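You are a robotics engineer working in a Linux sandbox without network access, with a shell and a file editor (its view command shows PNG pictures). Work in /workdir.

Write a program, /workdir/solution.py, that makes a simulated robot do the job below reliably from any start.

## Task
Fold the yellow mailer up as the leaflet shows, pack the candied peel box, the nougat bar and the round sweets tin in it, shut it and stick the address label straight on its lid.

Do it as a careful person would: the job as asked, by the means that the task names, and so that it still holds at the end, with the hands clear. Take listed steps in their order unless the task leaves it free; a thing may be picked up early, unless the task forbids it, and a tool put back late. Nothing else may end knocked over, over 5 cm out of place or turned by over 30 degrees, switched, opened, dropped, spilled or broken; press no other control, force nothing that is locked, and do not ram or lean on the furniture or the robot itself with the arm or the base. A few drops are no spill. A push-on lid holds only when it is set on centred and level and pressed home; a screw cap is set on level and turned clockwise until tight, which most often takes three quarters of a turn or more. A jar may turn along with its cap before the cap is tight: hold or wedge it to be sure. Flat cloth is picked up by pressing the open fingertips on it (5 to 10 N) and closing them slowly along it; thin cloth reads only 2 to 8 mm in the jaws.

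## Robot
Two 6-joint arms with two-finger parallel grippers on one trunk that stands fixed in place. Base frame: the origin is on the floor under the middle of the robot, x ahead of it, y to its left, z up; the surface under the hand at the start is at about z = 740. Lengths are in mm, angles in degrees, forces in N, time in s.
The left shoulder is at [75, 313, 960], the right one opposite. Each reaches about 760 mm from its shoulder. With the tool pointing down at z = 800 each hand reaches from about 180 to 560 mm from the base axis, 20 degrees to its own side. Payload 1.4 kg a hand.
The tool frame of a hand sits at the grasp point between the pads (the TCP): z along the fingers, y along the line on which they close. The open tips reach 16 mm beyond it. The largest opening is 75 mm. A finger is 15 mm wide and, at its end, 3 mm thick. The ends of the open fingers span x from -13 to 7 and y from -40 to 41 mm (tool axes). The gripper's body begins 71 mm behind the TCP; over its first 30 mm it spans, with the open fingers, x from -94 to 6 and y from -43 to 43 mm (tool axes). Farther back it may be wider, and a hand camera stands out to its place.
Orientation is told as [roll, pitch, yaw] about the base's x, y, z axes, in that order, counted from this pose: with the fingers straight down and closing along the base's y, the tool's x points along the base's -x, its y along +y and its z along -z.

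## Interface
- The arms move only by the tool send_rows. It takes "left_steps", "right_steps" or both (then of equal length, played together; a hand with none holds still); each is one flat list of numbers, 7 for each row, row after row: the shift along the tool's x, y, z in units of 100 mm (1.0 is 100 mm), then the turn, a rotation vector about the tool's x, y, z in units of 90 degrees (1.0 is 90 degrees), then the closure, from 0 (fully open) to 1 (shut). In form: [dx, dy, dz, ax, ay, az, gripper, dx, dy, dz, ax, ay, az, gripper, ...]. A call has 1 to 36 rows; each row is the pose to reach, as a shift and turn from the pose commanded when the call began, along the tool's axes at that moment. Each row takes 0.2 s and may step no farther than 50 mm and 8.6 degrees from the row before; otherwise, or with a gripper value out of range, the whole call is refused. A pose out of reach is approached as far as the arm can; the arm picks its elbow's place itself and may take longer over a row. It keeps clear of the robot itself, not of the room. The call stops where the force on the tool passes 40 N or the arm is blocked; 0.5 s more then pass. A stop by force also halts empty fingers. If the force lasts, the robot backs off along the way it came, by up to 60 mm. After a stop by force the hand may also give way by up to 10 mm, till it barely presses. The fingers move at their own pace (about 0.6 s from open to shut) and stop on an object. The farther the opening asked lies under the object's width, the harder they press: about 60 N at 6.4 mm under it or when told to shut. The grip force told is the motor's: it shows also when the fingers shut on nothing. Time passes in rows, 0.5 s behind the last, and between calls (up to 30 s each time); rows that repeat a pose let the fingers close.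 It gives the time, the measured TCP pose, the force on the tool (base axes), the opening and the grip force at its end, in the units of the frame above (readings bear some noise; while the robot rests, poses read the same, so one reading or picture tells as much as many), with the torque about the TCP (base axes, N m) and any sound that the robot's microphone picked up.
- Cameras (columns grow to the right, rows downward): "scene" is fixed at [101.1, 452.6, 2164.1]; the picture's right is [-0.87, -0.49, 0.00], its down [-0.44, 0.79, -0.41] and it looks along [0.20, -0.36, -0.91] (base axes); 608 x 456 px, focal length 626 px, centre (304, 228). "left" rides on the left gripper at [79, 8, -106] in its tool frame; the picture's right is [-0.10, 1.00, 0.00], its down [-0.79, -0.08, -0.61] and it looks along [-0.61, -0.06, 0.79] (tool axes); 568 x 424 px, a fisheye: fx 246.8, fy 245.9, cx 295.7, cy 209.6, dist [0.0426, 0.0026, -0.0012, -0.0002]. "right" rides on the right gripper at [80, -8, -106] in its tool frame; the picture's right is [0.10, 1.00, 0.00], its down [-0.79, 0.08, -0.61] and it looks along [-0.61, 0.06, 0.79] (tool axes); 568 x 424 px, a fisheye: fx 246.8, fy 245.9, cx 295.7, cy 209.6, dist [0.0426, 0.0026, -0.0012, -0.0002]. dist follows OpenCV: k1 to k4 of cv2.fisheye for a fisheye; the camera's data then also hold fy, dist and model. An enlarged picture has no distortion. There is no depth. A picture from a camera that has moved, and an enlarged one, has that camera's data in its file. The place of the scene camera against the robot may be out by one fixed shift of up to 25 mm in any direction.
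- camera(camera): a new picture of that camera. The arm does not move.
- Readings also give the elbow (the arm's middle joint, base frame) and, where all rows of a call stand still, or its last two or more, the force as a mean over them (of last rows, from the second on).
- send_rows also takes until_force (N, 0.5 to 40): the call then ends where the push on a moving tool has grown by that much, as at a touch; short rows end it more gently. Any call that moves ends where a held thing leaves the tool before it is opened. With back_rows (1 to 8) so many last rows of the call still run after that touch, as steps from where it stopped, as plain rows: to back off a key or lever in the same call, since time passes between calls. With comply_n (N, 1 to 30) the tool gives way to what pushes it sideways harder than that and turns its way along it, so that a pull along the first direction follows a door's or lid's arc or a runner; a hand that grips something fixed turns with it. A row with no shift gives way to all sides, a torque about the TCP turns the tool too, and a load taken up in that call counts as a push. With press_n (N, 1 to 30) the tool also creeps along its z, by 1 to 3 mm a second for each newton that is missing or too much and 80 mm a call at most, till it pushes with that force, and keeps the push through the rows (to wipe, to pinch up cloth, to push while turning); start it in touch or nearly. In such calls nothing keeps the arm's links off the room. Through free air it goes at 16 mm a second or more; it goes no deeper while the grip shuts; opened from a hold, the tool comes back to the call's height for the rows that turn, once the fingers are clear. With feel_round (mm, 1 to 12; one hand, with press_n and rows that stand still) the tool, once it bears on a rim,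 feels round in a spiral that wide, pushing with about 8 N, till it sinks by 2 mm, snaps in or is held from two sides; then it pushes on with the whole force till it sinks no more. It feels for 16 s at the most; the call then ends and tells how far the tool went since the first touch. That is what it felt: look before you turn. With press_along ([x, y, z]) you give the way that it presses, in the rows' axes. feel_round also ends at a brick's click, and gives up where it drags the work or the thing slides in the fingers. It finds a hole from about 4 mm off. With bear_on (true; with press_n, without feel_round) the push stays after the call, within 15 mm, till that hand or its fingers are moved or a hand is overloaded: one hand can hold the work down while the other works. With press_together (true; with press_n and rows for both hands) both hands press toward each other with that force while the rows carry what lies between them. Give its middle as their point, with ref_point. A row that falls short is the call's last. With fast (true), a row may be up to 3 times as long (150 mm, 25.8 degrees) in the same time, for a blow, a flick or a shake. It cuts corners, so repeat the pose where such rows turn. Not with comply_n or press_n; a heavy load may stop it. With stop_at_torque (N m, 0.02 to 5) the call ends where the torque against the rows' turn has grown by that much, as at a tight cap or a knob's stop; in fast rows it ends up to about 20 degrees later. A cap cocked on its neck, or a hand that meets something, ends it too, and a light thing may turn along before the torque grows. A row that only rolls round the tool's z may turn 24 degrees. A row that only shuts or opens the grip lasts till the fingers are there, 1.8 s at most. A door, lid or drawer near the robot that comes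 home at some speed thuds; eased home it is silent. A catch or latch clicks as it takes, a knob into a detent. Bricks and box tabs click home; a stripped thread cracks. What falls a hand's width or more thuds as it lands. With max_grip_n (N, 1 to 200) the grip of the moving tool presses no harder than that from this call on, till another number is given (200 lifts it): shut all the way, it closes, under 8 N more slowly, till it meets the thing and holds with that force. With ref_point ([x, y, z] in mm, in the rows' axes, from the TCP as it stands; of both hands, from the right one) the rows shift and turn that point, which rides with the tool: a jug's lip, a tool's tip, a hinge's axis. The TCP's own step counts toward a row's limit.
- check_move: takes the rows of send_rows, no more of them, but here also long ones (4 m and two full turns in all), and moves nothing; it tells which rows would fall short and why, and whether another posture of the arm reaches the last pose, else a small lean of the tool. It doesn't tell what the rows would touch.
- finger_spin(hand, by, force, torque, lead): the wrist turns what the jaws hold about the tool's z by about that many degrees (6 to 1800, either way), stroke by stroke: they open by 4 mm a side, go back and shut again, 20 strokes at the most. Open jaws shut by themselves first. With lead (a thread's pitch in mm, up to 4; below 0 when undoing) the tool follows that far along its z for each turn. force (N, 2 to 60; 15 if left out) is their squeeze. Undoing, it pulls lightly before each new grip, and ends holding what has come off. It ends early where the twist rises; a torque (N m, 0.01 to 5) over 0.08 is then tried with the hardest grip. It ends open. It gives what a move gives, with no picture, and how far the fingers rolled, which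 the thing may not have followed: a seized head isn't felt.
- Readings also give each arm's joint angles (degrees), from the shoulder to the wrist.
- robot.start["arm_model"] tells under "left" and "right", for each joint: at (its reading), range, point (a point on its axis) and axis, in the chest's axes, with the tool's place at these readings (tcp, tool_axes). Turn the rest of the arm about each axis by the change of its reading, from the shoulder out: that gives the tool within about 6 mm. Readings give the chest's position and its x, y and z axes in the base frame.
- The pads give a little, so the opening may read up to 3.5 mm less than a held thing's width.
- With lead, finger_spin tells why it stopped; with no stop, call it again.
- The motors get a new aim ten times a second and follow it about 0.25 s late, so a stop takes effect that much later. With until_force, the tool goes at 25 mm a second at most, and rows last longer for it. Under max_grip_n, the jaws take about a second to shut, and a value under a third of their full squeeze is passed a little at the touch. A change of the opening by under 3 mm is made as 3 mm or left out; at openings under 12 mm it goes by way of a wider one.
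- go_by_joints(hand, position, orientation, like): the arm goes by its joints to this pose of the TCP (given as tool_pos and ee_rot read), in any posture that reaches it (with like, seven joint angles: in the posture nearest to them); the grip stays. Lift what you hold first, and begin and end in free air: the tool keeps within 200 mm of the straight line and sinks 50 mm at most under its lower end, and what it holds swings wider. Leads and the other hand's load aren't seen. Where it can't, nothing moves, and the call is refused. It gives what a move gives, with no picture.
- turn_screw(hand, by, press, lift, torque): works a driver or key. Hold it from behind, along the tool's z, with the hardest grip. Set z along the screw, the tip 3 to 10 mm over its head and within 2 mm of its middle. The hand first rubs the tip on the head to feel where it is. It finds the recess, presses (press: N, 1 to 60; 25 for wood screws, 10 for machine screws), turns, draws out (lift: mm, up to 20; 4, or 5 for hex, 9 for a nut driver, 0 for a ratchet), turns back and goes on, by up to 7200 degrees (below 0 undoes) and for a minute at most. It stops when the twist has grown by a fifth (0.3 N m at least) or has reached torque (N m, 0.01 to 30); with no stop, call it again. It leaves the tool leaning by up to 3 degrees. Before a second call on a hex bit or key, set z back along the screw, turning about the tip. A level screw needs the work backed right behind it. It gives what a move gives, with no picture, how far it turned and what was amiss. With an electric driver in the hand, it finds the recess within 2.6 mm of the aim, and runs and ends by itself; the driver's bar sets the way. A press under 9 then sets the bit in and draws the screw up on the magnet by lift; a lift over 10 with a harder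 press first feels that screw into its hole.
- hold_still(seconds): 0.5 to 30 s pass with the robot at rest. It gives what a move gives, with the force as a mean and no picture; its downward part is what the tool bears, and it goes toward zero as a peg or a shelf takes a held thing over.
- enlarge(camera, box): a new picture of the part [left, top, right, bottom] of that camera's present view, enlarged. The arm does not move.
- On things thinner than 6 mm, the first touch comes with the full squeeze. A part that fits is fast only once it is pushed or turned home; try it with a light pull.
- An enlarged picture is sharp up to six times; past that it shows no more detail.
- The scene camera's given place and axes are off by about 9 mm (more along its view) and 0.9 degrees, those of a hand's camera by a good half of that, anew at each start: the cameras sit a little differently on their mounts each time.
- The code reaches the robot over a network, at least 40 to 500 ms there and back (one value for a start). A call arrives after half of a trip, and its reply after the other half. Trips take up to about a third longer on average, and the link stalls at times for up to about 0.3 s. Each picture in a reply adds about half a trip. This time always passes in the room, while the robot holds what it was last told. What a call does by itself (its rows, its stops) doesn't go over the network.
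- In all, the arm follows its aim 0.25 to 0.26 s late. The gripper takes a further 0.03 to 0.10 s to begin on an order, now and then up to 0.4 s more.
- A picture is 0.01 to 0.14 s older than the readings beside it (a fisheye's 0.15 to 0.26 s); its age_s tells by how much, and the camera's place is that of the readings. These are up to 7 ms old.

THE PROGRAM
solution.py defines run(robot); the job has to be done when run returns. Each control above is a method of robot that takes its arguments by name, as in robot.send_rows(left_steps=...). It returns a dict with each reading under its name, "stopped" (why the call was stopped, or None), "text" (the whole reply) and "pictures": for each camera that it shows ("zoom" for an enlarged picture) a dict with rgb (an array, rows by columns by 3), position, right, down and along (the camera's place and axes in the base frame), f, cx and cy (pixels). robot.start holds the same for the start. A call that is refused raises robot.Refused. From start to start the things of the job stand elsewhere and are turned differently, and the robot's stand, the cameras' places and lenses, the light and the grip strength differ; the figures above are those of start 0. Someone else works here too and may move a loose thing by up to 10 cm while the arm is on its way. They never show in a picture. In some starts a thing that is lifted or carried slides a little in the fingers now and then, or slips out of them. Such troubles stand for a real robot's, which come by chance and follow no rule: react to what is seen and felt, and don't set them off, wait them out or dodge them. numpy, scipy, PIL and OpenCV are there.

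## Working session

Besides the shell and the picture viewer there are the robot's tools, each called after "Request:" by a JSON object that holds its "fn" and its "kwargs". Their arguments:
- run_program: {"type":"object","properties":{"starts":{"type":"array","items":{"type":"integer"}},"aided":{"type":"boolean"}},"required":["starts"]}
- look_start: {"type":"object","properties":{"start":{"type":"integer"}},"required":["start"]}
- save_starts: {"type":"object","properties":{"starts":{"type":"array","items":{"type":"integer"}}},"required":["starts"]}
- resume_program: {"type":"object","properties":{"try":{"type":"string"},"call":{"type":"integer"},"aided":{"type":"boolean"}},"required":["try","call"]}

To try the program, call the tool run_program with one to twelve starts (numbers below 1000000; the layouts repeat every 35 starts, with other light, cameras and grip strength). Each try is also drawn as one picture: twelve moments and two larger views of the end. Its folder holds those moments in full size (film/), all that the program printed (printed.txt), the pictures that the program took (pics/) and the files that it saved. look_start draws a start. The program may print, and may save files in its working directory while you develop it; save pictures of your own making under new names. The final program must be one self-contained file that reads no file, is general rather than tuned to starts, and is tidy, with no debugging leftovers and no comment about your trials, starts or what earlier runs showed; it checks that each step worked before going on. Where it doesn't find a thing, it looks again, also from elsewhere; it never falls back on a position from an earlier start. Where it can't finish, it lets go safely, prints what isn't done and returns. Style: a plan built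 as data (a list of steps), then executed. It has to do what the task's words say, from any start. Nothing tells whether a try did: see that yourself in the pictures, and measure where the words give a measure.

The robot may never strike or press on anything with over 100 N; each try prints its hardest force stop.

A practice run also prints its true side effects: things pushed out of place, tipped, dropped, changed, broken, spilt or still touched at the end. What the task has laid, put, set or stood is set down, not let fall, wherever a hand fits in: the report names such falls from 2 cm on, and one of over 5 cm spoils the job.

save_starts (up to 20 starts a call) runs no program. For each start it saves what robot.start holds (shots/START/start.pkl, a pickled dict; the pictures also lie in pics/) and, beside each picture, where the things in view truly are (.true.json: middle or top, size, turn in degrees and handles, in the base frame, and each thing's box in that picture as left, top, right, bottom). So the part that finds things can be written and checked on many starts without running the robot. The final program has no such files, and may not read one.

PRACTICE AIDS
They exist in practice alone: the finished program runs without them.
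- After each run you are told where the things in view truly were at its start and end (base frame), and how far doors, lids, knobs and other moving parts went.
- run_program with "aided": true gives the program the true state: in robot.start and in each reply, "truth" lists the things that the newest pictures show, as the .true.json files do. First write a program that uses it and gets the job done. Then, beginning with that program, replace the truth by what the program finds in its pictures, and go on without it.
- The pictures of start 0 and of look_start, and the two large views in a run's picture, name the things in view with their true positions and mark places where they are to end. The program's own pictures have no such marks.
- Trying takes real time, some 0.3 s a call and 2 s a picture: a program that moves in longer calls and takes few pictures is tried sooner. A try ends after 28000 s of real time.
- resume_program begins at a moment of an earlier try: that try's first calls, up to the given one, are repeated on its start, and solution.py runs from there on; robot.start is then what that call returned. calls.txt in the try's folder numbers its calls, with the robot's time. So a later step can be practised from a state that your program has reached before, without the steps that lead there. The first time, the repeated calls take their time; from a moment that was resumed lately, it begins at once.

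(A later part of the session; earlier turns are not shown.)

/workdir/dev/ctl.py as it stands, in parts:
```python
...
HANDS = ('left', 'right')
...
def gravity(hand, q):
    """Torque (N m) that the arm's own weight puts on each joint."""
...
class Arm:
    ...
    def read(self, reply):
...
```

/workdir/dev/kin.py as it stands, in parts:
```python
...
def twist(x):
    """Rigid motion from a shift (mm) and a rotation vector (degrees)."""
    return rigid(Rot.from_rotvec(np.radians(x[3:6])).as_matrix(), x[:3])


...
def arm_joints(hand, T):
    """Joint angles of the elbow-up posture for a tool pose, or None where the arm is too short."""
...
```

Request:
{"fn": "run_program", "kwargs": {"starts": [14,3]}}

```text
start 14: the program ran to its end; ended at 122 s after 70 calls; force stops 0; side effects: none; picture: runs/010_start14/film.png
truly, at the start (base frame, mm): yellow mailer middle [435.0, -54.0, 741.0], turned -87.0 degrees; candied peel box middle [536.0, 330.0, 757.0], turned -19.0 degrees; yellow mailer inside top [439.0, -54.0, 743.0], turned -87.0 degrees; nougat bar middle [556.0, 408.0, 757.0], turned -12.0 degrees; round sweets tin middle [516.0, 253.0, 757.0], turned -15.0 degrees; address label middle [438.0, -421.0, 815.0], turned -90.0 degrees; yellow mailer right front ear middle [352.0, -168.0, 741.0], turned to -0.0 degrees (shut 90.0, open 0.0); yellow mailer front wall middle [345.0, -59.0, 741.0], turned to 0.0 degrees (shut 90.0, open 0.0); yellow mailer right outer wall middle [442.0, -179.0, 741.0], turned to -0.0 degrees (shut 90.0, open 0.0); yellow mailer right wall top middle [444.0, -219.0, 741.0], turned to 0.0 degrees (shut 90.0, open 0.0); yellow mailer left front ear middle [340.0, 50.0, 741.0], turned to -0.0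 degrees (shut 90.0, open 0.0); yellow mailer right inner wall middle [446.0, -258.0, 741.0], turned to 0.0 degrees (shut 90.0, open 0.0); yellow mailer right back ear middle [530.0, -158.0, 741.0], turned to 0.0 degrees (shut 90.0, open 0.0); yellow mailer back wall middle [525.0, -49.0, 741.0], turned to -0.0 degrees (shut 90.0, open 0.0); yellow mailer left outer wall middle [428.0, 70.0, 741.0], turned to -0.0 degrees (shut 90.0, open 0.0); yellow mailer left wall top middle [426.0, 110.0, 741.0], turned to 0.0 degrees (shut 90.0, open 0.0)
truly, at the end (base frame, mm): yellow mailer middle [435.0, -54.0, 741.0], turned -87.0 degrees; candied peel box middle [536.0, 330.0, 757.0], turned -19.0 degrees; yellow mailer inside top [439.0, -54.0, 743.0], turned -87.0 degrees; nougat bar middle [556.0, 408.0, 757.0], turned -12.0 degrees; round sweets tin middle [516.0, 253.0, 757.0], turned -15.0 degrees; address label middle [438.0, -421.0, 815.0], turned -90.0 degrees; yellow mailer right lid wing middle [619.0, -148.0, 741.0], turned to 0.0 degrees (shut 90.0, open 0.0); yellow mailer right back ear middle [530.0, -158.0, 741.0], turned to 0.0 degrees (shut 90.0, open 0.0); lemon-print tea towel middle [730.0, 278.0, 763.0], its own corners [[683.0, 389.0, 741.0], [735.0, 330.0, 741.0], [847.0, 236.0, 741.0], [660.0, 323.0, 741.0]], 19% lying open; order board middle [536.0, 330.0, 744.0], turned -15.0 degrees; yellow mailer lid middle [614.0, -45.0, 741.0], turned to -0.0 degrees (shut 90.0, open 0.0); yellow mailer right wall top middle [444.0, -219.0, 741.0], turned to 0.0 degrees (shut 90.0, open 0.0); yellow mailer right inner wall middle [446.0, -258.0, 741.0], turned to 0.0 degrees (shut 90.0, open 0.0); yellow mailer right outer wall middle [442.0, -179.0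, 741.0], turned to -0.0 degrees (shut 90.0, open 0.0); yellow mailer left lid wing middle [608.0, 59.0, 741.0], turned to 0.0 degrees (shut 90.0, open 0.0); yellow mailer back wall middle [525.0, -49.0, 741.0], turned to -0.0 degrees (shut 90.0, open 0.0)
truly, parts that move: yellow mailer right front ear turns from 90 (shut) to 0 (open) degrees: -0 at the start, -0 to -0 on the way, -0 at the end; yellow mailer front wall turns from 90 (shut) to 0 (open) degrees: 0 at the start, 0 to 0 on the way, 0 at the end; yellow mailer right outer wall turns from 90 (shut) to 0 (open) degrees: -0 at the start, -0 to -0 on the way, -0 at the end; yellow mailer right wall top turns from 90 (shut) to 0 (open) degrees: 0 at the start, 0 to 0 on the way, 0 at the end; yellow mailer left front ear turns from 90 (shut) to 0 (open) degrees: -0 at the start, -0 to -0 on the way, -0 at the end; yellow mailer right inner wall turns from 90 (shut) to 0 (open) degrees: 0 at the start, 0 to 0 on the way, 0 at the end; yellow mailer right back ear turns from 90 (shut) to 0 (open) degrees: 0 at the start, 0 to 0 on the way, 0 at the end; yellow mailer back wall turns from 90 (shut) to 0 (open) degrees: -0 at the start, -0 to -0 on the way, -0 at the end

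start 3: the program ran to its end; ended at 100 s after 70 calls; force stops 0; side effects: none; picture: runs/010_start3/film.png
truly, at the start (base frame, mm): yellow mailer middle [444.0, -46.0, 741.0], turned -58.0 degrees; candied peel box middle [415.0, 360.0, 757.0], turned 104.0 degrees; yellow mailer inside top [448.0, -44.0, 743.0], turned -58.0 degrees; nougat bar middle [339.0, 335.0, 757.0], turned 111.0 degrees; round sweets tin middle [491.0, 385.0, 757.0], turned 108.0 degrees; address label middle [469.0, -386.0, 815.0], turned -90.0 degrees; order board middle [415.0, 360.0, 744.0], turned 108.0 degrees; yellow mailer left inner wall middle [335.0, 127.0, 741.0], turned to 0.0 degrees (shut 90.0, open 0.0); label feeder middle [512.0, -386.0, 777.0], turned -90.0 degrees; yellow mailer left wall top middle [356.0, 93.0, 741.0], turned to 0.0 degrees (shut 90.0, open 0.0); yellow mailer left outer wall middle [378.0, 60.0, 741.0], turned to -0.0 degrees (shut 90.0, open 0.0); yellow mailer left back ear middle [462.0, 94.0, 741.0], turned to 0.0 degrees (shut 90.0, open 0.0); yellow mailer right front ear middle [427.0, -186.0, 741.0], turned to -0.0 degrees (shut 90.0, open 0.0); yellow mailer left lid wing middle [540.0, 138.0, 741.0], turned to 0.0 degrees (shut 90.0, open 0.0); yellow mailer left front ear middle [311.0, -1.0, 741.0], turned to -0.0 degrees (shut 90.0, open 0.0); yellow mailer right inner wall middle [553.0, -218.0, 741.0], turned to 0.0 degrees (shut 90.0, open 0.0)
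truly, at the end (base frame, mm): yellow mailer middle [444.0, -46.0, 741.0], turned -58.0 degrees; candied peel box middle [415.0, 360.0, 757.0], turned 104.0 degrees; yellow mailer inside top [448.0, -44.0, 743.0], turned -58.0 degrees; nougat bar middle [339.0, 335.0, 757.0], turned 111.0 degrees; round sweets tin middle [491.0, 385.0, 757.0], turned 108.0 degrees; address label middle [469.0, -386.0, 815.0], turned -90.0 degrees; yellow mailer right inner wall middle [553.0, -218.0, 741.0], turned to 0.0 degrees (shut 90.0, open 0.0); yellow mailer right wall top middle [533.0, -185.0, 741.0], turned to 0.0 degrees (shut 90.0, open 0.0); lemon-print tea towel middle [730.0, 278.0, 763.0], its own corners [[683.0, 390.0, 741.0], [735.0, 331.0, 741.0], [847.0, 237.0, 741.0], [660.0, 323.0, 741.0]], 19% lying open; yellow mailer right outer wall middle [511.0, -152.0, 741.0], turned to -0.0 degrees (shut 90.0, open 0.0); yellow mailer left lid wing middle [540.0, 138.0, 741.0], turned to 0.0 degrees (shut 90.0, open 0.0); yellow mailer right back ear middle [578.0, -90.0, 741.0], turned to 0.0 degrees (shut 90.0, open 0.0); yellow mailer tuck flap middle [668.0, 95.0, 741.0], turned to -0.0 degrees (shut 90.0, open 0.0); yellow mailer right lid wing middle [651.0, -38.0, 741.0], turned to 0.0 degrees (shut 90.0, open 0.0); yellow mailer lid middle [596.0, 50.0, 741.0], turned to -0.0 degrees (shut 90.0, open 0.0); label feeder middle [512.0, -386.0, 777.0], turned -90.0 degrees
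truly, parts that move: yellow mailer left inner wall turns from 90 (shut) to 0 (open) degrees: 0 at the start, 0 to 0 on the way, 0 at the end; yellow mailer left wall top turns from 90 (shut) to 0 (open) degrees: 0 at the start, 0 to 0 on the way, 0 at the end; yellow mailer left outer wall turns from 90 (shut) to 0 (open) degrees: -0 at the start, -0 to -0 on the way, -0 at the end; yellow mailer left back ear turns from 90 (shut) to 0 (open) degrees: 0 at the start, 0 to 0 on the way, 0 at the end; yellow mailer right front ear turns from 90 (shut) to 0 (open) degrees: -0 at the start, -0 to -0 on the way, -0 at the end; yellow mailer left lid wing turns from 90 (shut) to 0 (open) degrees: 0 at the start, 0 to 0 on the way, 0 at the end; yellow mailer left front ear turns from 90 (shut) to 0 (open) degrees: -0 at the start, -0 to -0 on the way, -0 at the end; yellow mailer right inner wall turns from 90 (shut) to 0 (open) degrees: 0 at the start, 0 to 0 on the way, 0 at the end
```

```bash
cd /workdir; cat > /tmp/fr.py <<'EOF'
import sys,pickle,glob; sys.path.insert(0,'dev')
from ctl import *
np.set_printoptions(suppress=True,linewidth=200,precision=2)
W,H=260,200; img=np.full((4*H,6*W,3),255,np.uint8); row=0
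for d in sorted(glob.glob('runs/*'))[-2:]:
    print(d,open(d+'/log.txt').read()[:300])
    first,out=pickle.load(open(d+'/out.pkl','rb'))
    for h in HANDS:
        Q=np.array([o[h][1] for o in out]); G=np.array([gravity(h,q) for q in Q]); dQ=np.diff(Q,axis=0,prepend=Q[:1]); S=np.sign(dQ)*(abs(dQ)>0.25)
        def f(x,full=False):
            M=first[h]@twist(x[:6])@inv(first[h])
            L=np.array([arm_joints(h,M@o[h][0]) for o in out])-Q
            if full: return L
            return np.r_[np.ravel((L-S*(x[6:12]+x[12:18]*abs(G))-x[18:24]*G)*abs(S)),x[12:]*.3]
        s=least_squares(f,np.zeros(24),loss='soft_l1',f_scale=.2); x=s.x
        print(h,'init',x[:6],'\n  fr',x[6:12],'load',x[12:18],'sag',x[18:],'\n  rms',np.sqrt((s.fun[:-12].reshape(-1,6)**2).sum(0)/abs(S).sum(0)),'G',abs(G).max(0))
        L=f(x,True)
        for j in range(6):
            cv2.line(img,(j*W,row*H+H//2),(j*W+W-8,row*H+H//2),(0,0,0))
            for t in (-2,-1,1,2): cv2.line(img,(j*W,row*H+H//2+t*35),(j*W+W-8,row*H+H//2+t*35),(220,220,220))
            for i in range(len(L)): cv2.circle(img,(j*W+5+int(i*3.5),int(row*H+H/2-35*L[i,j])),2,[(150,150,150),(0,0,255),(255,0,0)][int(S[i,j])],-1)
        row+=1
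cv2.imwrite('pics/t.png',img)
EOF
python3 /tmp/fr.py
```

```text
runs/010_start14 
left init [-0.04  0.28  1.38 -0.15  0.35 -0.02] 
  fr [0.36 0.59 0.67 0.61 0.68 0.68] load [ 0.    0.07  0.03  0.4  -0.1  -0.09] sag [ 0.    0.04 -0.05 -0.08 -0.37 -0.12] 
  rms [0.2  0.27 0.42 0.27 0.18 0.16] G [ 0.   11.81  5.21  1.05  0.11  0.04]
right init [-0.99  0.19  1.87  0.    0.1   0.07] 
  fr [0.32 0.82 2.59 0.6  0.7  0.53] load [ 0.    0.04 -0.4   0.56 -0.06  0.06] sag [ 0.    0.02 -0.08 -0.27 -0.89 -0.05] 
  rms [0.19 0.59 0.38 0.37 0.13 0.14] G [ 0.   11.8   5.22  1.08  0.11  0.04]
runs/010_start3 
left init [ 0.93  0.46  2.69 -0.34  0.87 -0.03] 
  fr [0.24 1.07 2.5  0.68 0.61 0.57] load [ 0.    0.01 -0.35  0.28 -0.09  0.19] sag [-0.    0.06  0.01 -0.03 -0.77 -0.2 ] 
  rms [0.18 0.37 0.52 0.41 0.17 0.15] G [ 0.   11.82  5.2   1.06  0.11  0.04]
right init [ 0.75 -0.4   0.25  0.07  0.22  0.08] 
  fr [0.3  0.4  2.04 0.54 0.55 0.66] load [-0.    0.09 -0.29  0.42  0.42  0.15] sag [ 0.   -0.02 -0.   -0.15 -0.67 -0.24] 
  rms [0.19 0.27 0.35 0.3  0.17 0.16] G [ 0.   11.8   5.21  1.08  0.11  0.04]
```

View /workdir/pics/t.png

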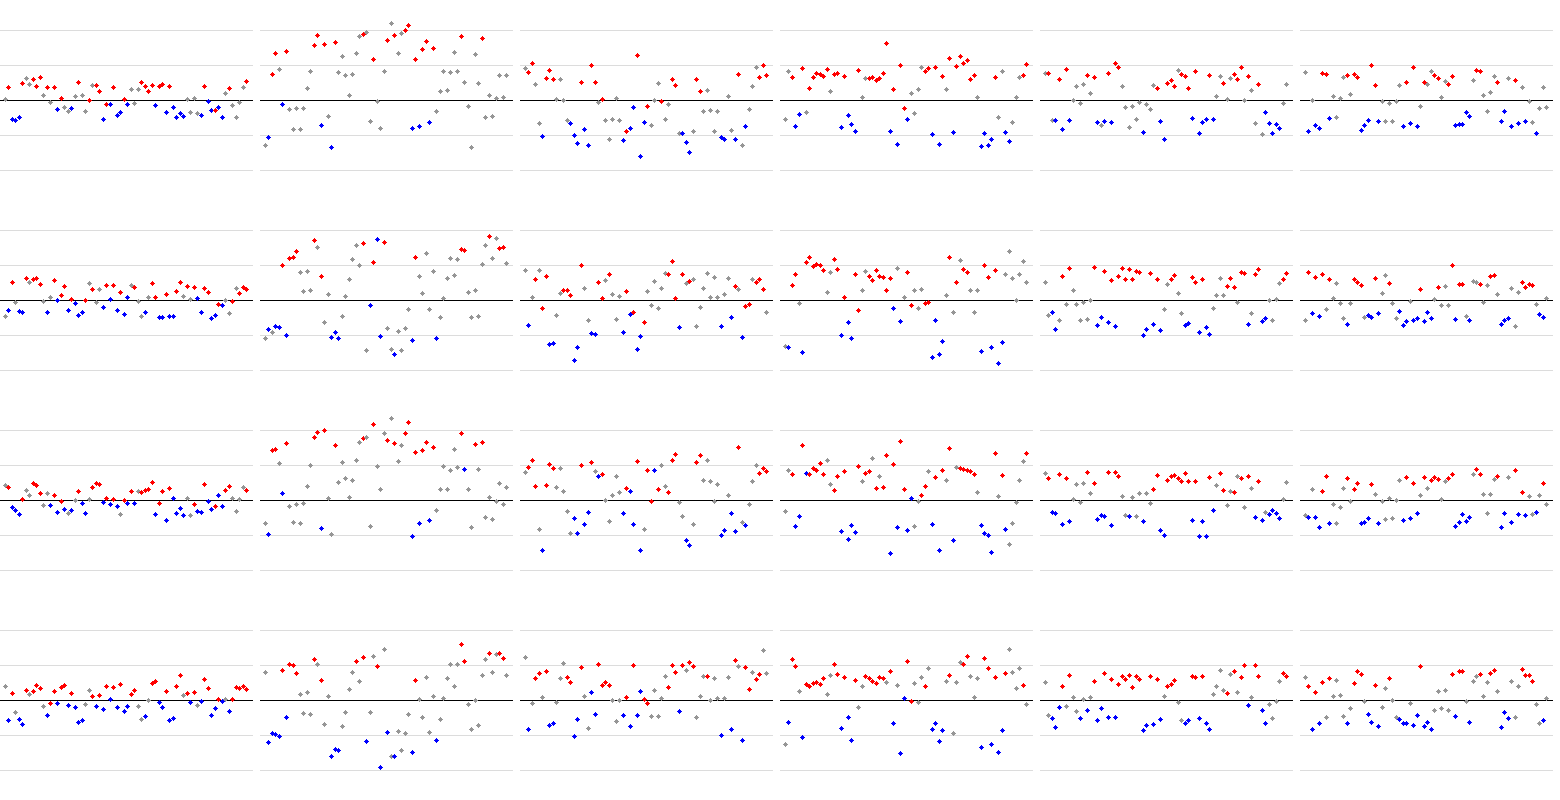

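```bash
cd /workdir && ls && ls dev runs && wc -l dev/*.py && cat solution.py
```

```text
dev
pics
runs
shots
solution.py
start0
dev:
__pycache__
base.py
ctl.py
geo.py
harness.py
kin.py
show.py
vis.py

runs:
002_start0
003_start0
004_start7
005_start7
006_start7
007_start14
008_start14
009_start14
010_start14
010_start3
   25 dev/base.py
  306 dev/ctl.py
   41 dev/geo.py
   58 dev/harness.py
   87 dev/kin.py
   14 dev/show.py
  154 dev/vis.py
  685 total
import sys; sys.path.insert(0,'/workdir/dev')
from ctl import *
from harness import *
def run(robot):
    rig=start(robot,Rig)
    try:
        rng=np.random.default_rng(0); out=[]
        first={h:rig.arm[h].told.copy() for h in HANDS}
        for posture in ([10,10,120,25,90,0],[20,35,85,45,100,20],[15,55,50,55,75,-30],[20,20,120,-5,80,60],[15,45,90,-10,110,0]):
            q={h:np.array(posture,float) for h in HANDS}
            for k in range(14):
                told={}
                for h in HANDS:
                    a=rig.arm[h]; q0=arm_joints(h,a.told)
                    q[h]=np.array(posture)+rng.uniform(-4,4,6) if k<8 else q[h]+rng.choice([-1,1,1],6)*0.6
                    n=10 if k==0 else (2 if k<8 else 1)
                    told[h]=[arm_frames(h,q0+(q[h]-q0)*(i+1)/n)[2] for i in range(n)]
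                rig.send(told,2,{})
                out.append({h:(rig.arm[h].told.copy(),rig.arm[h].q.copy()) for h in HANDS})
        pickle.dump((first,out),open('out.pkl','wb'))
    except Exception:
        log(traceback.format_exc())
```

```bash
cd /workdir && cat dev/kin.py dev/ctl.py
```

```text
import numpy as np, cv2
from scipy.spatial.transform import Rotation as Rot
from scipy.optimize import least_squares

DOWN = np.diag([-1., 1., -1.])
SIDE = {'left': -1, 'right': 1}
LIMITS = np.array([[-148, 173], [-88, 118], [2, 175], [-88, 88], [2, 178], [-118, 118]], float)


def rot(axis, degrees):
    axis = np.asarray(axis, float)
    return Rot.from_rotvec(axis / np.linalg.norm(axis) * degrees, degrees=True).as_matrix()


def rpy2R(rpy):
    return Rot.from_euler('xyz', rpy, degrees=True).as_matrix() @ DOWN


def R2rpy(R):
    return Rot.from_matrix(R @ DOWN).as_euler('xyz', degrees=True)


def rigid(R=np.eye(3), p=(0, 0, 0)):
    T = np.eye(4)
    T[:3, :3], T[:3, 3] = R, p
    return T


def twist(x):
    """Rigid motion from a shift (mm) and a rotation vector (degrees)."""
    return rigid(Rot.from_rotvec(np.radians(x[3:6])).as_matrix(), x[:3])


def untwist(T):
    return np.r_[T[:3, 3], Rot.from_matrix(T[:3, :3]).as_rotvec(degrees=True)]


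def apply(T, X):
    return np.asarray(X, float) @ T[:3, :3].T + T[:3, 3]


inv = np.linalg.inv


def arm_frames(hand, q):
    """Points and axes of the six joints, and the tool's pose, in the base frame."""
    s = SIDE[hand]
    points = np.array([[60, 0, 0], [80, 0, 0], [80, 0, 264], [20, 0, 509], [20, 0, 583], [20, 0, 583.]]) + [0, -300 * s, 960]
    axes = np.array([[0, 0, s], [0, 1, 0], [0, 1, 0], [0, 1, 0], [s, 0, 0], [0, 1, 0.]])
    T, P, A = np.eye(4), [], []
    for p, a, angle in zip(points, axes, np.radians(q)):
        P.append(apply(T, p))
        A.append(T[:3, :3] @ a)
        R = cv2.Rodrigues(a * angle)[0]
        T = T @ rigid(R, p - R @ p)
    tool = rigid(np.array([[1, 0, 0], [0, 0, s], [0, -s, 0.]]), [64, -133.7 * s, 1543])
    return np.array(P), np.array(A), T @ tool


def arm_joints(hand, T):
    """Joint angles of the elbow-up posture for a tool pose, or None where the arm is too short."""
    s = SIDE[hand]
    wrist = apply(T, [-44, 0, -166.3]) - [60, -300 * s, 960]
    heading = np.arctan2(wrist[1], wrist[0])
    out, across = np.array([np.cos(heading), np.sin(heading), 0]), np.array([-np.sin(heading), np.cos(heading), 0])
    z = T[:3, 2]
    pitch = np.arctan2(z @ out, z[2])
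    if pitch < -0.5:
        pitch += 2 * np.pi
    q5 = np.arccos(np.clip(s * (z @ across), -1, 1))
    r, h = wrist @ out - 20 - 74 * np.sin(pitch), wrist[2] - 74 * np.cos(pitch)
    upper, fore, crank = 264., np.hypot(245, 60), np.arctan2(60, 245)
    c = (r * r + h * h - upper ** 2 - fore ** 2) / (2 * upper * fore)
    if abs(c) > 1:
        return None
    bend = np.arccos(c)
    q2 = np.arctan2(r, h) - np.arctan2(fore * np.sin(bend), upper + fore * np.cos(bend))
    q3 = bend + crank
    q = np.degrees([s * heading, q2, q3, pitch - q2 - q3, q5, 0])
    R = arm_frames(hand, q)[2][:3, :3].T @ T[:3, :3]
    q[5] = s * np.degrees(np.arctan2(R[1, 0], R[0, 0]))
    return q


def joint_margin(hand, T):
    q = arm_joints(hand, T)
    return -99. if q is None else float(np.min(np.minimum(q - LIMITS[:, 0], LIMITS[:, 1] - q)))
from vis import *

HANDS = ('left', 'right')
STIFFNESS = np.radians([80, 80, 80, 10, 10, 10.])      # N m a degree


class Trouble(Exception):
    """A step that can't be carried on."""


def gravity(hand, q):
    """Torque (N m) that the arm's own weight puts on each joint."""
    P, A, T = arm_frames(hand, q)
    masses = [(1.4, (P[1] + P[2]) / 2, 1), (1.0, (P[2] + P[3]) / 2, 2), (0.4, (P[3] + P[4]) / 2, 3), (0.35, P[4], 4),
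              (0.65, apply(T, [-35, 0, -95]), 5)]
    return np.array([sum(9.81e-3 * m * ((c - P[j])[0] * A[j, 1] - (c - P[j])[1] * A[j, 0]) for m, c, k in masses if k >= j)
                     for j in range(6)])


def between(A, B, t):
    d = untwist(inv(A) @ B)
    return A @ twist(d * t)


def distance(A, B):
    d = untwist(inv(A) @ B)
    return np.linalg.norm(d[:3]), np.linalg.norm(d[3:])


TIP = np.array([0, 0, 16.])


class Arm:
    """One arm: what it reads, where its tool truly is, and what it was last told."""

    def __init__(self, hand, reply):
        self.hand = hand
        self.offset, self.flex, self.play = np.zeros(6), np.array([0, .1, .1, .8, .8, 0]), 0.25
        self.friction = np.array([0.3, 0.9, 1.4, 1.1, 0.7, 0.55])
        self.mount = np.eye(4)
        self.heading = np.zeros(6)
        self.slack, self.q = 0., None
        self.read(reply)
        self.told = self.reading.copy()
        self.goal, self.force, self.grip = self.pose, np.zeros(3), 0.

    def read(self, reply):
        self.reading = rigid(rpy2R(reply[self.hand + '_ee_rot']), reply[self.hand + '_tool_pos'])
        self.width = reply[self.hand + '_grip_width']
        q = np.delete(reply[self.hand + '_joint angles'], 2)
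        fine = arm_joints(self.hand, self.reading)
        q = fine if fine is not None and np.abs(fine - q).max() < 0.3 else q
        if self.q is not None:
            self.slack = float(np.clip(self.slack + (q[0] - self.q[0]) / 0.25, -1, 1))
        self.q = q

    def error(self, q, slack):
        """True joint angles less the read ones."""
        return self.offset + self.flex * gravity(self.hand, q) - np.eye(6)[0] * self.play * slack

    @property
    def pose(self):
        return arm_frames(self.hand, self.q + self.error(self.q, self.slack))[2]

    @property
    def tip(self):
        return apply(self.pose, TIP)

    def margin(self, T):
        """Degrees left to the nearest joint limit at a true pose."""
        q = arm_joints(self.hand, T)
        if q is None:
            return -99.
        q = q - self.offset
        return float(np.min(np.minimum(q - LIMITS[:, 0], LIMITS[:, 1] - q) - [0, 0, 20, 0, 0, 0]))

    def orders(self, poses, forces):
        """Poses to tell the motors, so that the tool passes these true poses and pushes with these forces."""
        out, at, heading, slack = [], self.q.copy(), self.heading.copy(), self.slack
        for T, force in zip(poses, forces):
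            true = arm_joints(self.hand, T)
            if true is None:
                raise Trouble(f'the {self.hand} arm is too short for its path')
            q = true - self.error(true, slack)
            if abs(q[0] - at[0]) > 0.3:
                slack = np.sign(q[0] - at[0])
                q = true - self.error(true, slack)
            moved = np.abs(q - at) > 0.12
            heading = np.where(moved, np.sign(q - at), heading)
            at = np.where(moved, q, at)
            P, A, _ = arm_frames(self.hand, true)
            torque = np.sum(np.cross(apply(T, TIP) - P, force) * A, 1) * 1e-3
            order = np.clip(q + heading * self.friction + torque / STIFFNESS, LIMITS[:, 0] + 4, LIMITS[:, 1] - 4)
            out.append(arm_frames(self.hand, order)[2])
        self.heading, self.aimed, self.ordered = heading, q, order
        return out


class Rig:
    """Both arms and the cameras."""

    def __init__(self, robot):
        self.robot, self.reply = robot, robot.start
        self.arm = {h: Arm(h, robot.start) for h in HANDS}
        self.scene = View(robot.start['pictures']['scene'])
        self.heard = []

    def take(self, reply):
        self.reply = reply
        for arm in self.arm.values():
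            arm.read(reply)

    def wait(self, seconds):
        self.take(self.robot.hold_still(seconds=seconds))

    def move(self, speed=150., settle=0, force=None, grip=None, options=None, **paths):
        """Take the tools through true poses (one, or a list), pushing with `force` ({hand: N}) at the end."""
        paths = {h: [self.arm[h].goal] + (list(p) if isinstance(p, list) else [p]) for h, p in paths.items()}
        dense = {}
        for h, path in paths.items():
            costs = [max(d / speed, a / min(speed / 4, 32)) / 0.2 for d, a in map(distance, path, path[1:])]
            dense[h] = (path, np.r_[0, np.cumsum(np.maximum(costs, 1e-6))])
        rows = max(int(np.ceil(marks[-1] - 1e-3)) for _, marks in dense.values()) or 1
        told = {}
        for h, (path, marks) in dense.items():
            arm = self.arm[h]
            at = np.interp(np.linspace(0, marks[-1], rows + 1)[1:], marks, np.arange(len(path)))
            poses = [between(path[k], path[k + 1], t - k) for t in at for k in [min(int(t), len(path) - 2)]]
            push = np.asarray((force or {}).get(h, np.zeros(3)), float)
            told[h] = arm.orders(poses, [arm.force + (push - arm.force) * min(1, (k + 1) / min(rows, 3)) for k in range(rows)])
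            arm.goal, arm.force, arm.grip = path[-1], push, (grip or {}).get(h, arm.grip)
        self.send(told, settle, options or {})

    def send(self, told, settle, options):
        last, rows = {h: self.arm[h].told for h in told}, []
        for k in range(len(next(iter(told.values())))):
            n = max(int(max(d / 48, a / 8.3)) + 1 for d, a in (distance(last[h], told[h][k]) for h in told))
            rows += [{h: between(last[h], told[h][k], (i + 1) / n) for h in told} for i in range(n)]
            last = rows[-1]
        rows += [last] * settle
        for first in range(0, len(rows), 36):
            part, steps = rows[first:first + 36], {}
            for h in told:
                arm = self.arm[h]
                back = inv(arm.told)
                steps[h + '_steps'] = [float(x) for row in part
                                       for x in (*untwist(back @ row[h]) / [100, 100, 100, 90, 90, 90], arm.grip)]
            self.take(self.robot.send_rows(**steps, **options))
            for h in told:
                self.arm[h].told = part[-1][h]
            short = [h for h in told if self.reply['stopped'] or f'{h} hand out of reach' in self.reply['text']]
            for h in short:
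                arm = self.arm[h]
                arm.told, arm.goal, arm.force, arm.heading = arm.reading.copy(), arm.pose, np.zeros(3), np.zeros(6)
                arm.ordered = arm.aimed = arm.q.copy()
            if short:
                return

    def trim(self, hand, gain=1.):
        """In free air and at rest: learn what the motors were truly told from where the arm has got to."""
        arm = self.arm[hand]
        arm.told = arm_frames(hand, arm.ordered + gain * (arm.q - arm.aimed))[2]

    def reach(self, speed=150., within=1.5, grip=None, **paths):
        """Move through free air, and correct till the fingertips are there."""
        self.move(speed, 2, grip=grip, **paths)
        for _ in range(3):
            off = {}
            for h in paths:
                arm = self.arm[h]
                self.trim(h)
                T = paths[h][-1] if isinstance(paths[h], list) else paths[h]
                if np.linalg.norm(arm.tip - apply(T, TIP)) > within or distance(arm.pose, T)[1] > max(within, 1.5):
                    off[h] = T
            if not off:
                return
            paths = off
            self.move(speed, 1, **paths)

    def route(self, hand, *poses):
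        """Poses on the way through these ones, with the joints turning evenly between them."""
        joints = [arm_joints(hand, T) for T in (self.arm[hand].goal, *poses)]
        if any(q is None for q in joints):
            raise Trouble(f'the {hand} arm is too short for its path')
        return [arm_frames(hand, a + (b - a) * t)[2] for a, b in zip(joints, joints[1:]) for t in np.linspace(0, 1, 9)[1:]]

    def look(self, camera, box=None):
        """A new picture, with the camera where it truly is."""
        if box is None:
            view = View(self.robot.camera(camera=camera)['pictures'][camera])
        else:
            view = View(self.robot.enlarge(camera=camera, box=[int(x) for x in box])['pictures']['zoom'])
        if camera == 'scene':
            view.pose = self.scene.pose.copy()
        else:
            arm = self.arm[camera]
            view.pose = arm.pose @ arm.told_mount @ arm.mount
        return view

    def zoom(self, points, margin=10):
        """The scene camera's picture of the part where these points lie."""
        px = self.scene.project(points)
        height, width = self.scene.rgb.shape[:2]
        low, high = np.clip(px.min(0) - margin, 0, [width - 40, height - 40]), np.clip(px.max(0) + margin, 40, [width, height])
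        return self.look('scene', [*low, *high])


def tool_pose(tip, along, straight):
    """Tool pose with the fingertips' middle at `tip`, the fingers `along`, and their straight edge (the camera's side) toward `straight`."""
    z = np.asarray(along, float) / np.linalg.norm(along)
    x = np.asarray(straight, float) - z * (np.asarray(straight, float) @ z)
    x /= np.linalg.norm(x)
    return rigid(np.array([x, np.cross(z, x), z]).T, np.asarray(tip, float) - 16 * z)


def park_pose(hand):
    return tool_pose([230, -470 * SIDE[hand], 960], [0, 0, -1], [-1, 0, 0])


def survey_poses(arm, blank):
    """Poses from which a hand's camera sees the flat blank, with the joints well spread."""
    s, poses = SIDE[arm.hand], []
    out = blank[:3, 3] - [60, -300 * s, TABLE]
    out /= np.linalg.norm(out)
    across = np.cross([0, 0, s], out)
    for ahead, aside, height, lean, tilt, spin in [(-70, -60, 150, 0, 0, -40), (-110, 10, 90, 35, -20, -10), (-20, -70, 80, 25, 30, 50),
                                                   (20, 0, 110, 10, 0, 0), (40, 60, 90, 40, 15, 30), (-40, 80, 100, 15, -25, -45),
                                                   (-60, 20, 70, 50, 20, -20), (-30, -30, 130, 0, -10, 80)]:
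        R = rot(out, -s * tilt) @ rot(np.cross(out, [0, 0, 1]), lean) @ rot([0, 0, s], spin)
        T = tool_pose(blank[:3, 3] + ahead * out + aside * across + [0, 0, height], R @ [0, 0, -1], R @ -out)
        if arm.margin(T) > 8:
            poses.append(T)
    return poses


def calibrate(rig, blank, sights, tips):
    """Fit both arms' errors, the hand cameras' mounts and the blank's pose to what the cameras saw."""
    loads = [gravity(h, q) for h, q, _, _ in sights]
    usual = np.r_[np.zeros(6), [.1, .1, .8, .8], .25, np.zeros(6)]
    spread = np.r_[np.full(6, 2.), [.08, .15, .6, .6], .1, [4, 4, 10, .7, .7, .7]]

    def unpack(x):
        for h, part in zip(HANDS, x[3:].reshape(2, -1)):
            arm, p = rig.arm[h], usual + spread * part
            arm.offset, arm.flex, arm.play, arm.mount = p[:6], np.r_[0, p[6:10], 0], p[10], twist(p[11:])
        return blank @ twist([x[0] * 20, x[1] * 20, 0, 0, 0, x[2] * 1.5])

    def misfits(x):
        T, out = unpack(x), []
        for (h, q, slack, camera), load in zip(sights, loads):
            arm = rig.arm[h]
            model = arm_frames(h, q + arm.offset + arm.flex * load - np.eye(6)[0] * arm.play * slack)[2]
            out.append(untwist(inv(model) @ T @ camera @ inv(arm.told_mount @ arm.mount)))
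        return np.array(out)

    def errors(x):
        out = [np.ravel(misfits(x) / [1.2, 1.2, 1.2, .3, .3, .3]), x]
        for h, view, points, px in tips:
            arm = rig.arm[h]
            out.append(np.ravel(view.project(points, arm.told_mount @ arm.mount) - px) / 1.)
        return np.concatenate(out)

    x = least_squares(errors, np.zeros(3 + 2 * len(usual)), loss='soft_l1', f_scale=2., max_nfev=12).x
    return unpack(x), np.linalg.norm(misfits(x)[:, :3], axis=1)


def survey(rig):
    """Find the flat blank, and use it as a target to calibrate the arms and the cameras."""
    rig.reach(220, 30, **{h: park_pose(h) for h in HANDS})
    view = rig.look('scene')
    blank, score = find_blank(view)
    rig.scene.pose = fit_camera(view, blank, (8, 4, 2))[0]
    view = rig.zoom(apply(blank, np.c_[OUTLINE, 0 * OUTLINE[:, 0]]))
    rig.scene.pose, misfit, seen = fit_camera(view, blank, (6, 3, 2))
    sights, tips = [], []
    for h in HANDS:
        arm, lags, closeups = rig.arm[h], [], []
        for T in survey_poses(arm, blank):
            rig.move(220, 4, **{h: T})
            lags.append((arm.heading, arm.ordered - arm.q, arm.q))
            raw = View(rig.robot.camera(camera=h)['pictures'][h])
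            arm.told_mount = inv(arm.reading) @ raw.told
            pose, misfit, seen = fit_camera(raw, blank, (40, 25, 12, 6, 3, 2))
            if seen.sum() > 70 and np.median(np.abs(misfit)) < 0.7:
                sights.append((h, arm.q.copy(), arm.slack, inv(blank) @ pose))
            if len(closeups) < 3:
                closeups.append(View(rig.robot.enlarge(camera=h, box=[206, 130, 386, 260])['pictures']['zoom']))
        close = closeups[0]
        close.pose, close.bright = arm.told_mount, np.max([c.bright for c in closeups], 0)
        found = fingertips(close, np.eye(4), arm.width)
        if found:
            tips.append((h, close, *found))
        heading, lag, q = map(np.array, zip(*lags))
        for j in range(6):
            design = np.c_[heading[:, j], np.ones(len(q)), (q[:, j] - q[:, j].mean()) / 30]
            weights = np.diag([1, 0.01, 1.])
            fit = np.linalg.lstsq(np.r_[design, weights], np.r_[lag[:, j], arm.friction[j], 0, 0], rcond=None)[0]
            arm.friction[j] = np.clip(fit[0], 0.1, 2.5)
        rig.trim(h)
        rig.move(220, **{h: [between(arm.goal, park_pose(h), 0.4) + rigid(np.zeros((3, 3)), [0, 0, 40]) - np.diag([0, 0, 0, 1]), park_pose(h)]})
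    placed, misfit = calibrate(rig, blank, sights, tips)
    rig.scene.pose = placed @ inv(blank) @ rig.scene.pose
    for arm in rig.arm.values():
        arm.goal = arm.pose
    rig.box = placed
    rig.debug = dict(sights=sights, tips=[(h, a, b) for h, _, a, b in tips], misfit=misfit)
```

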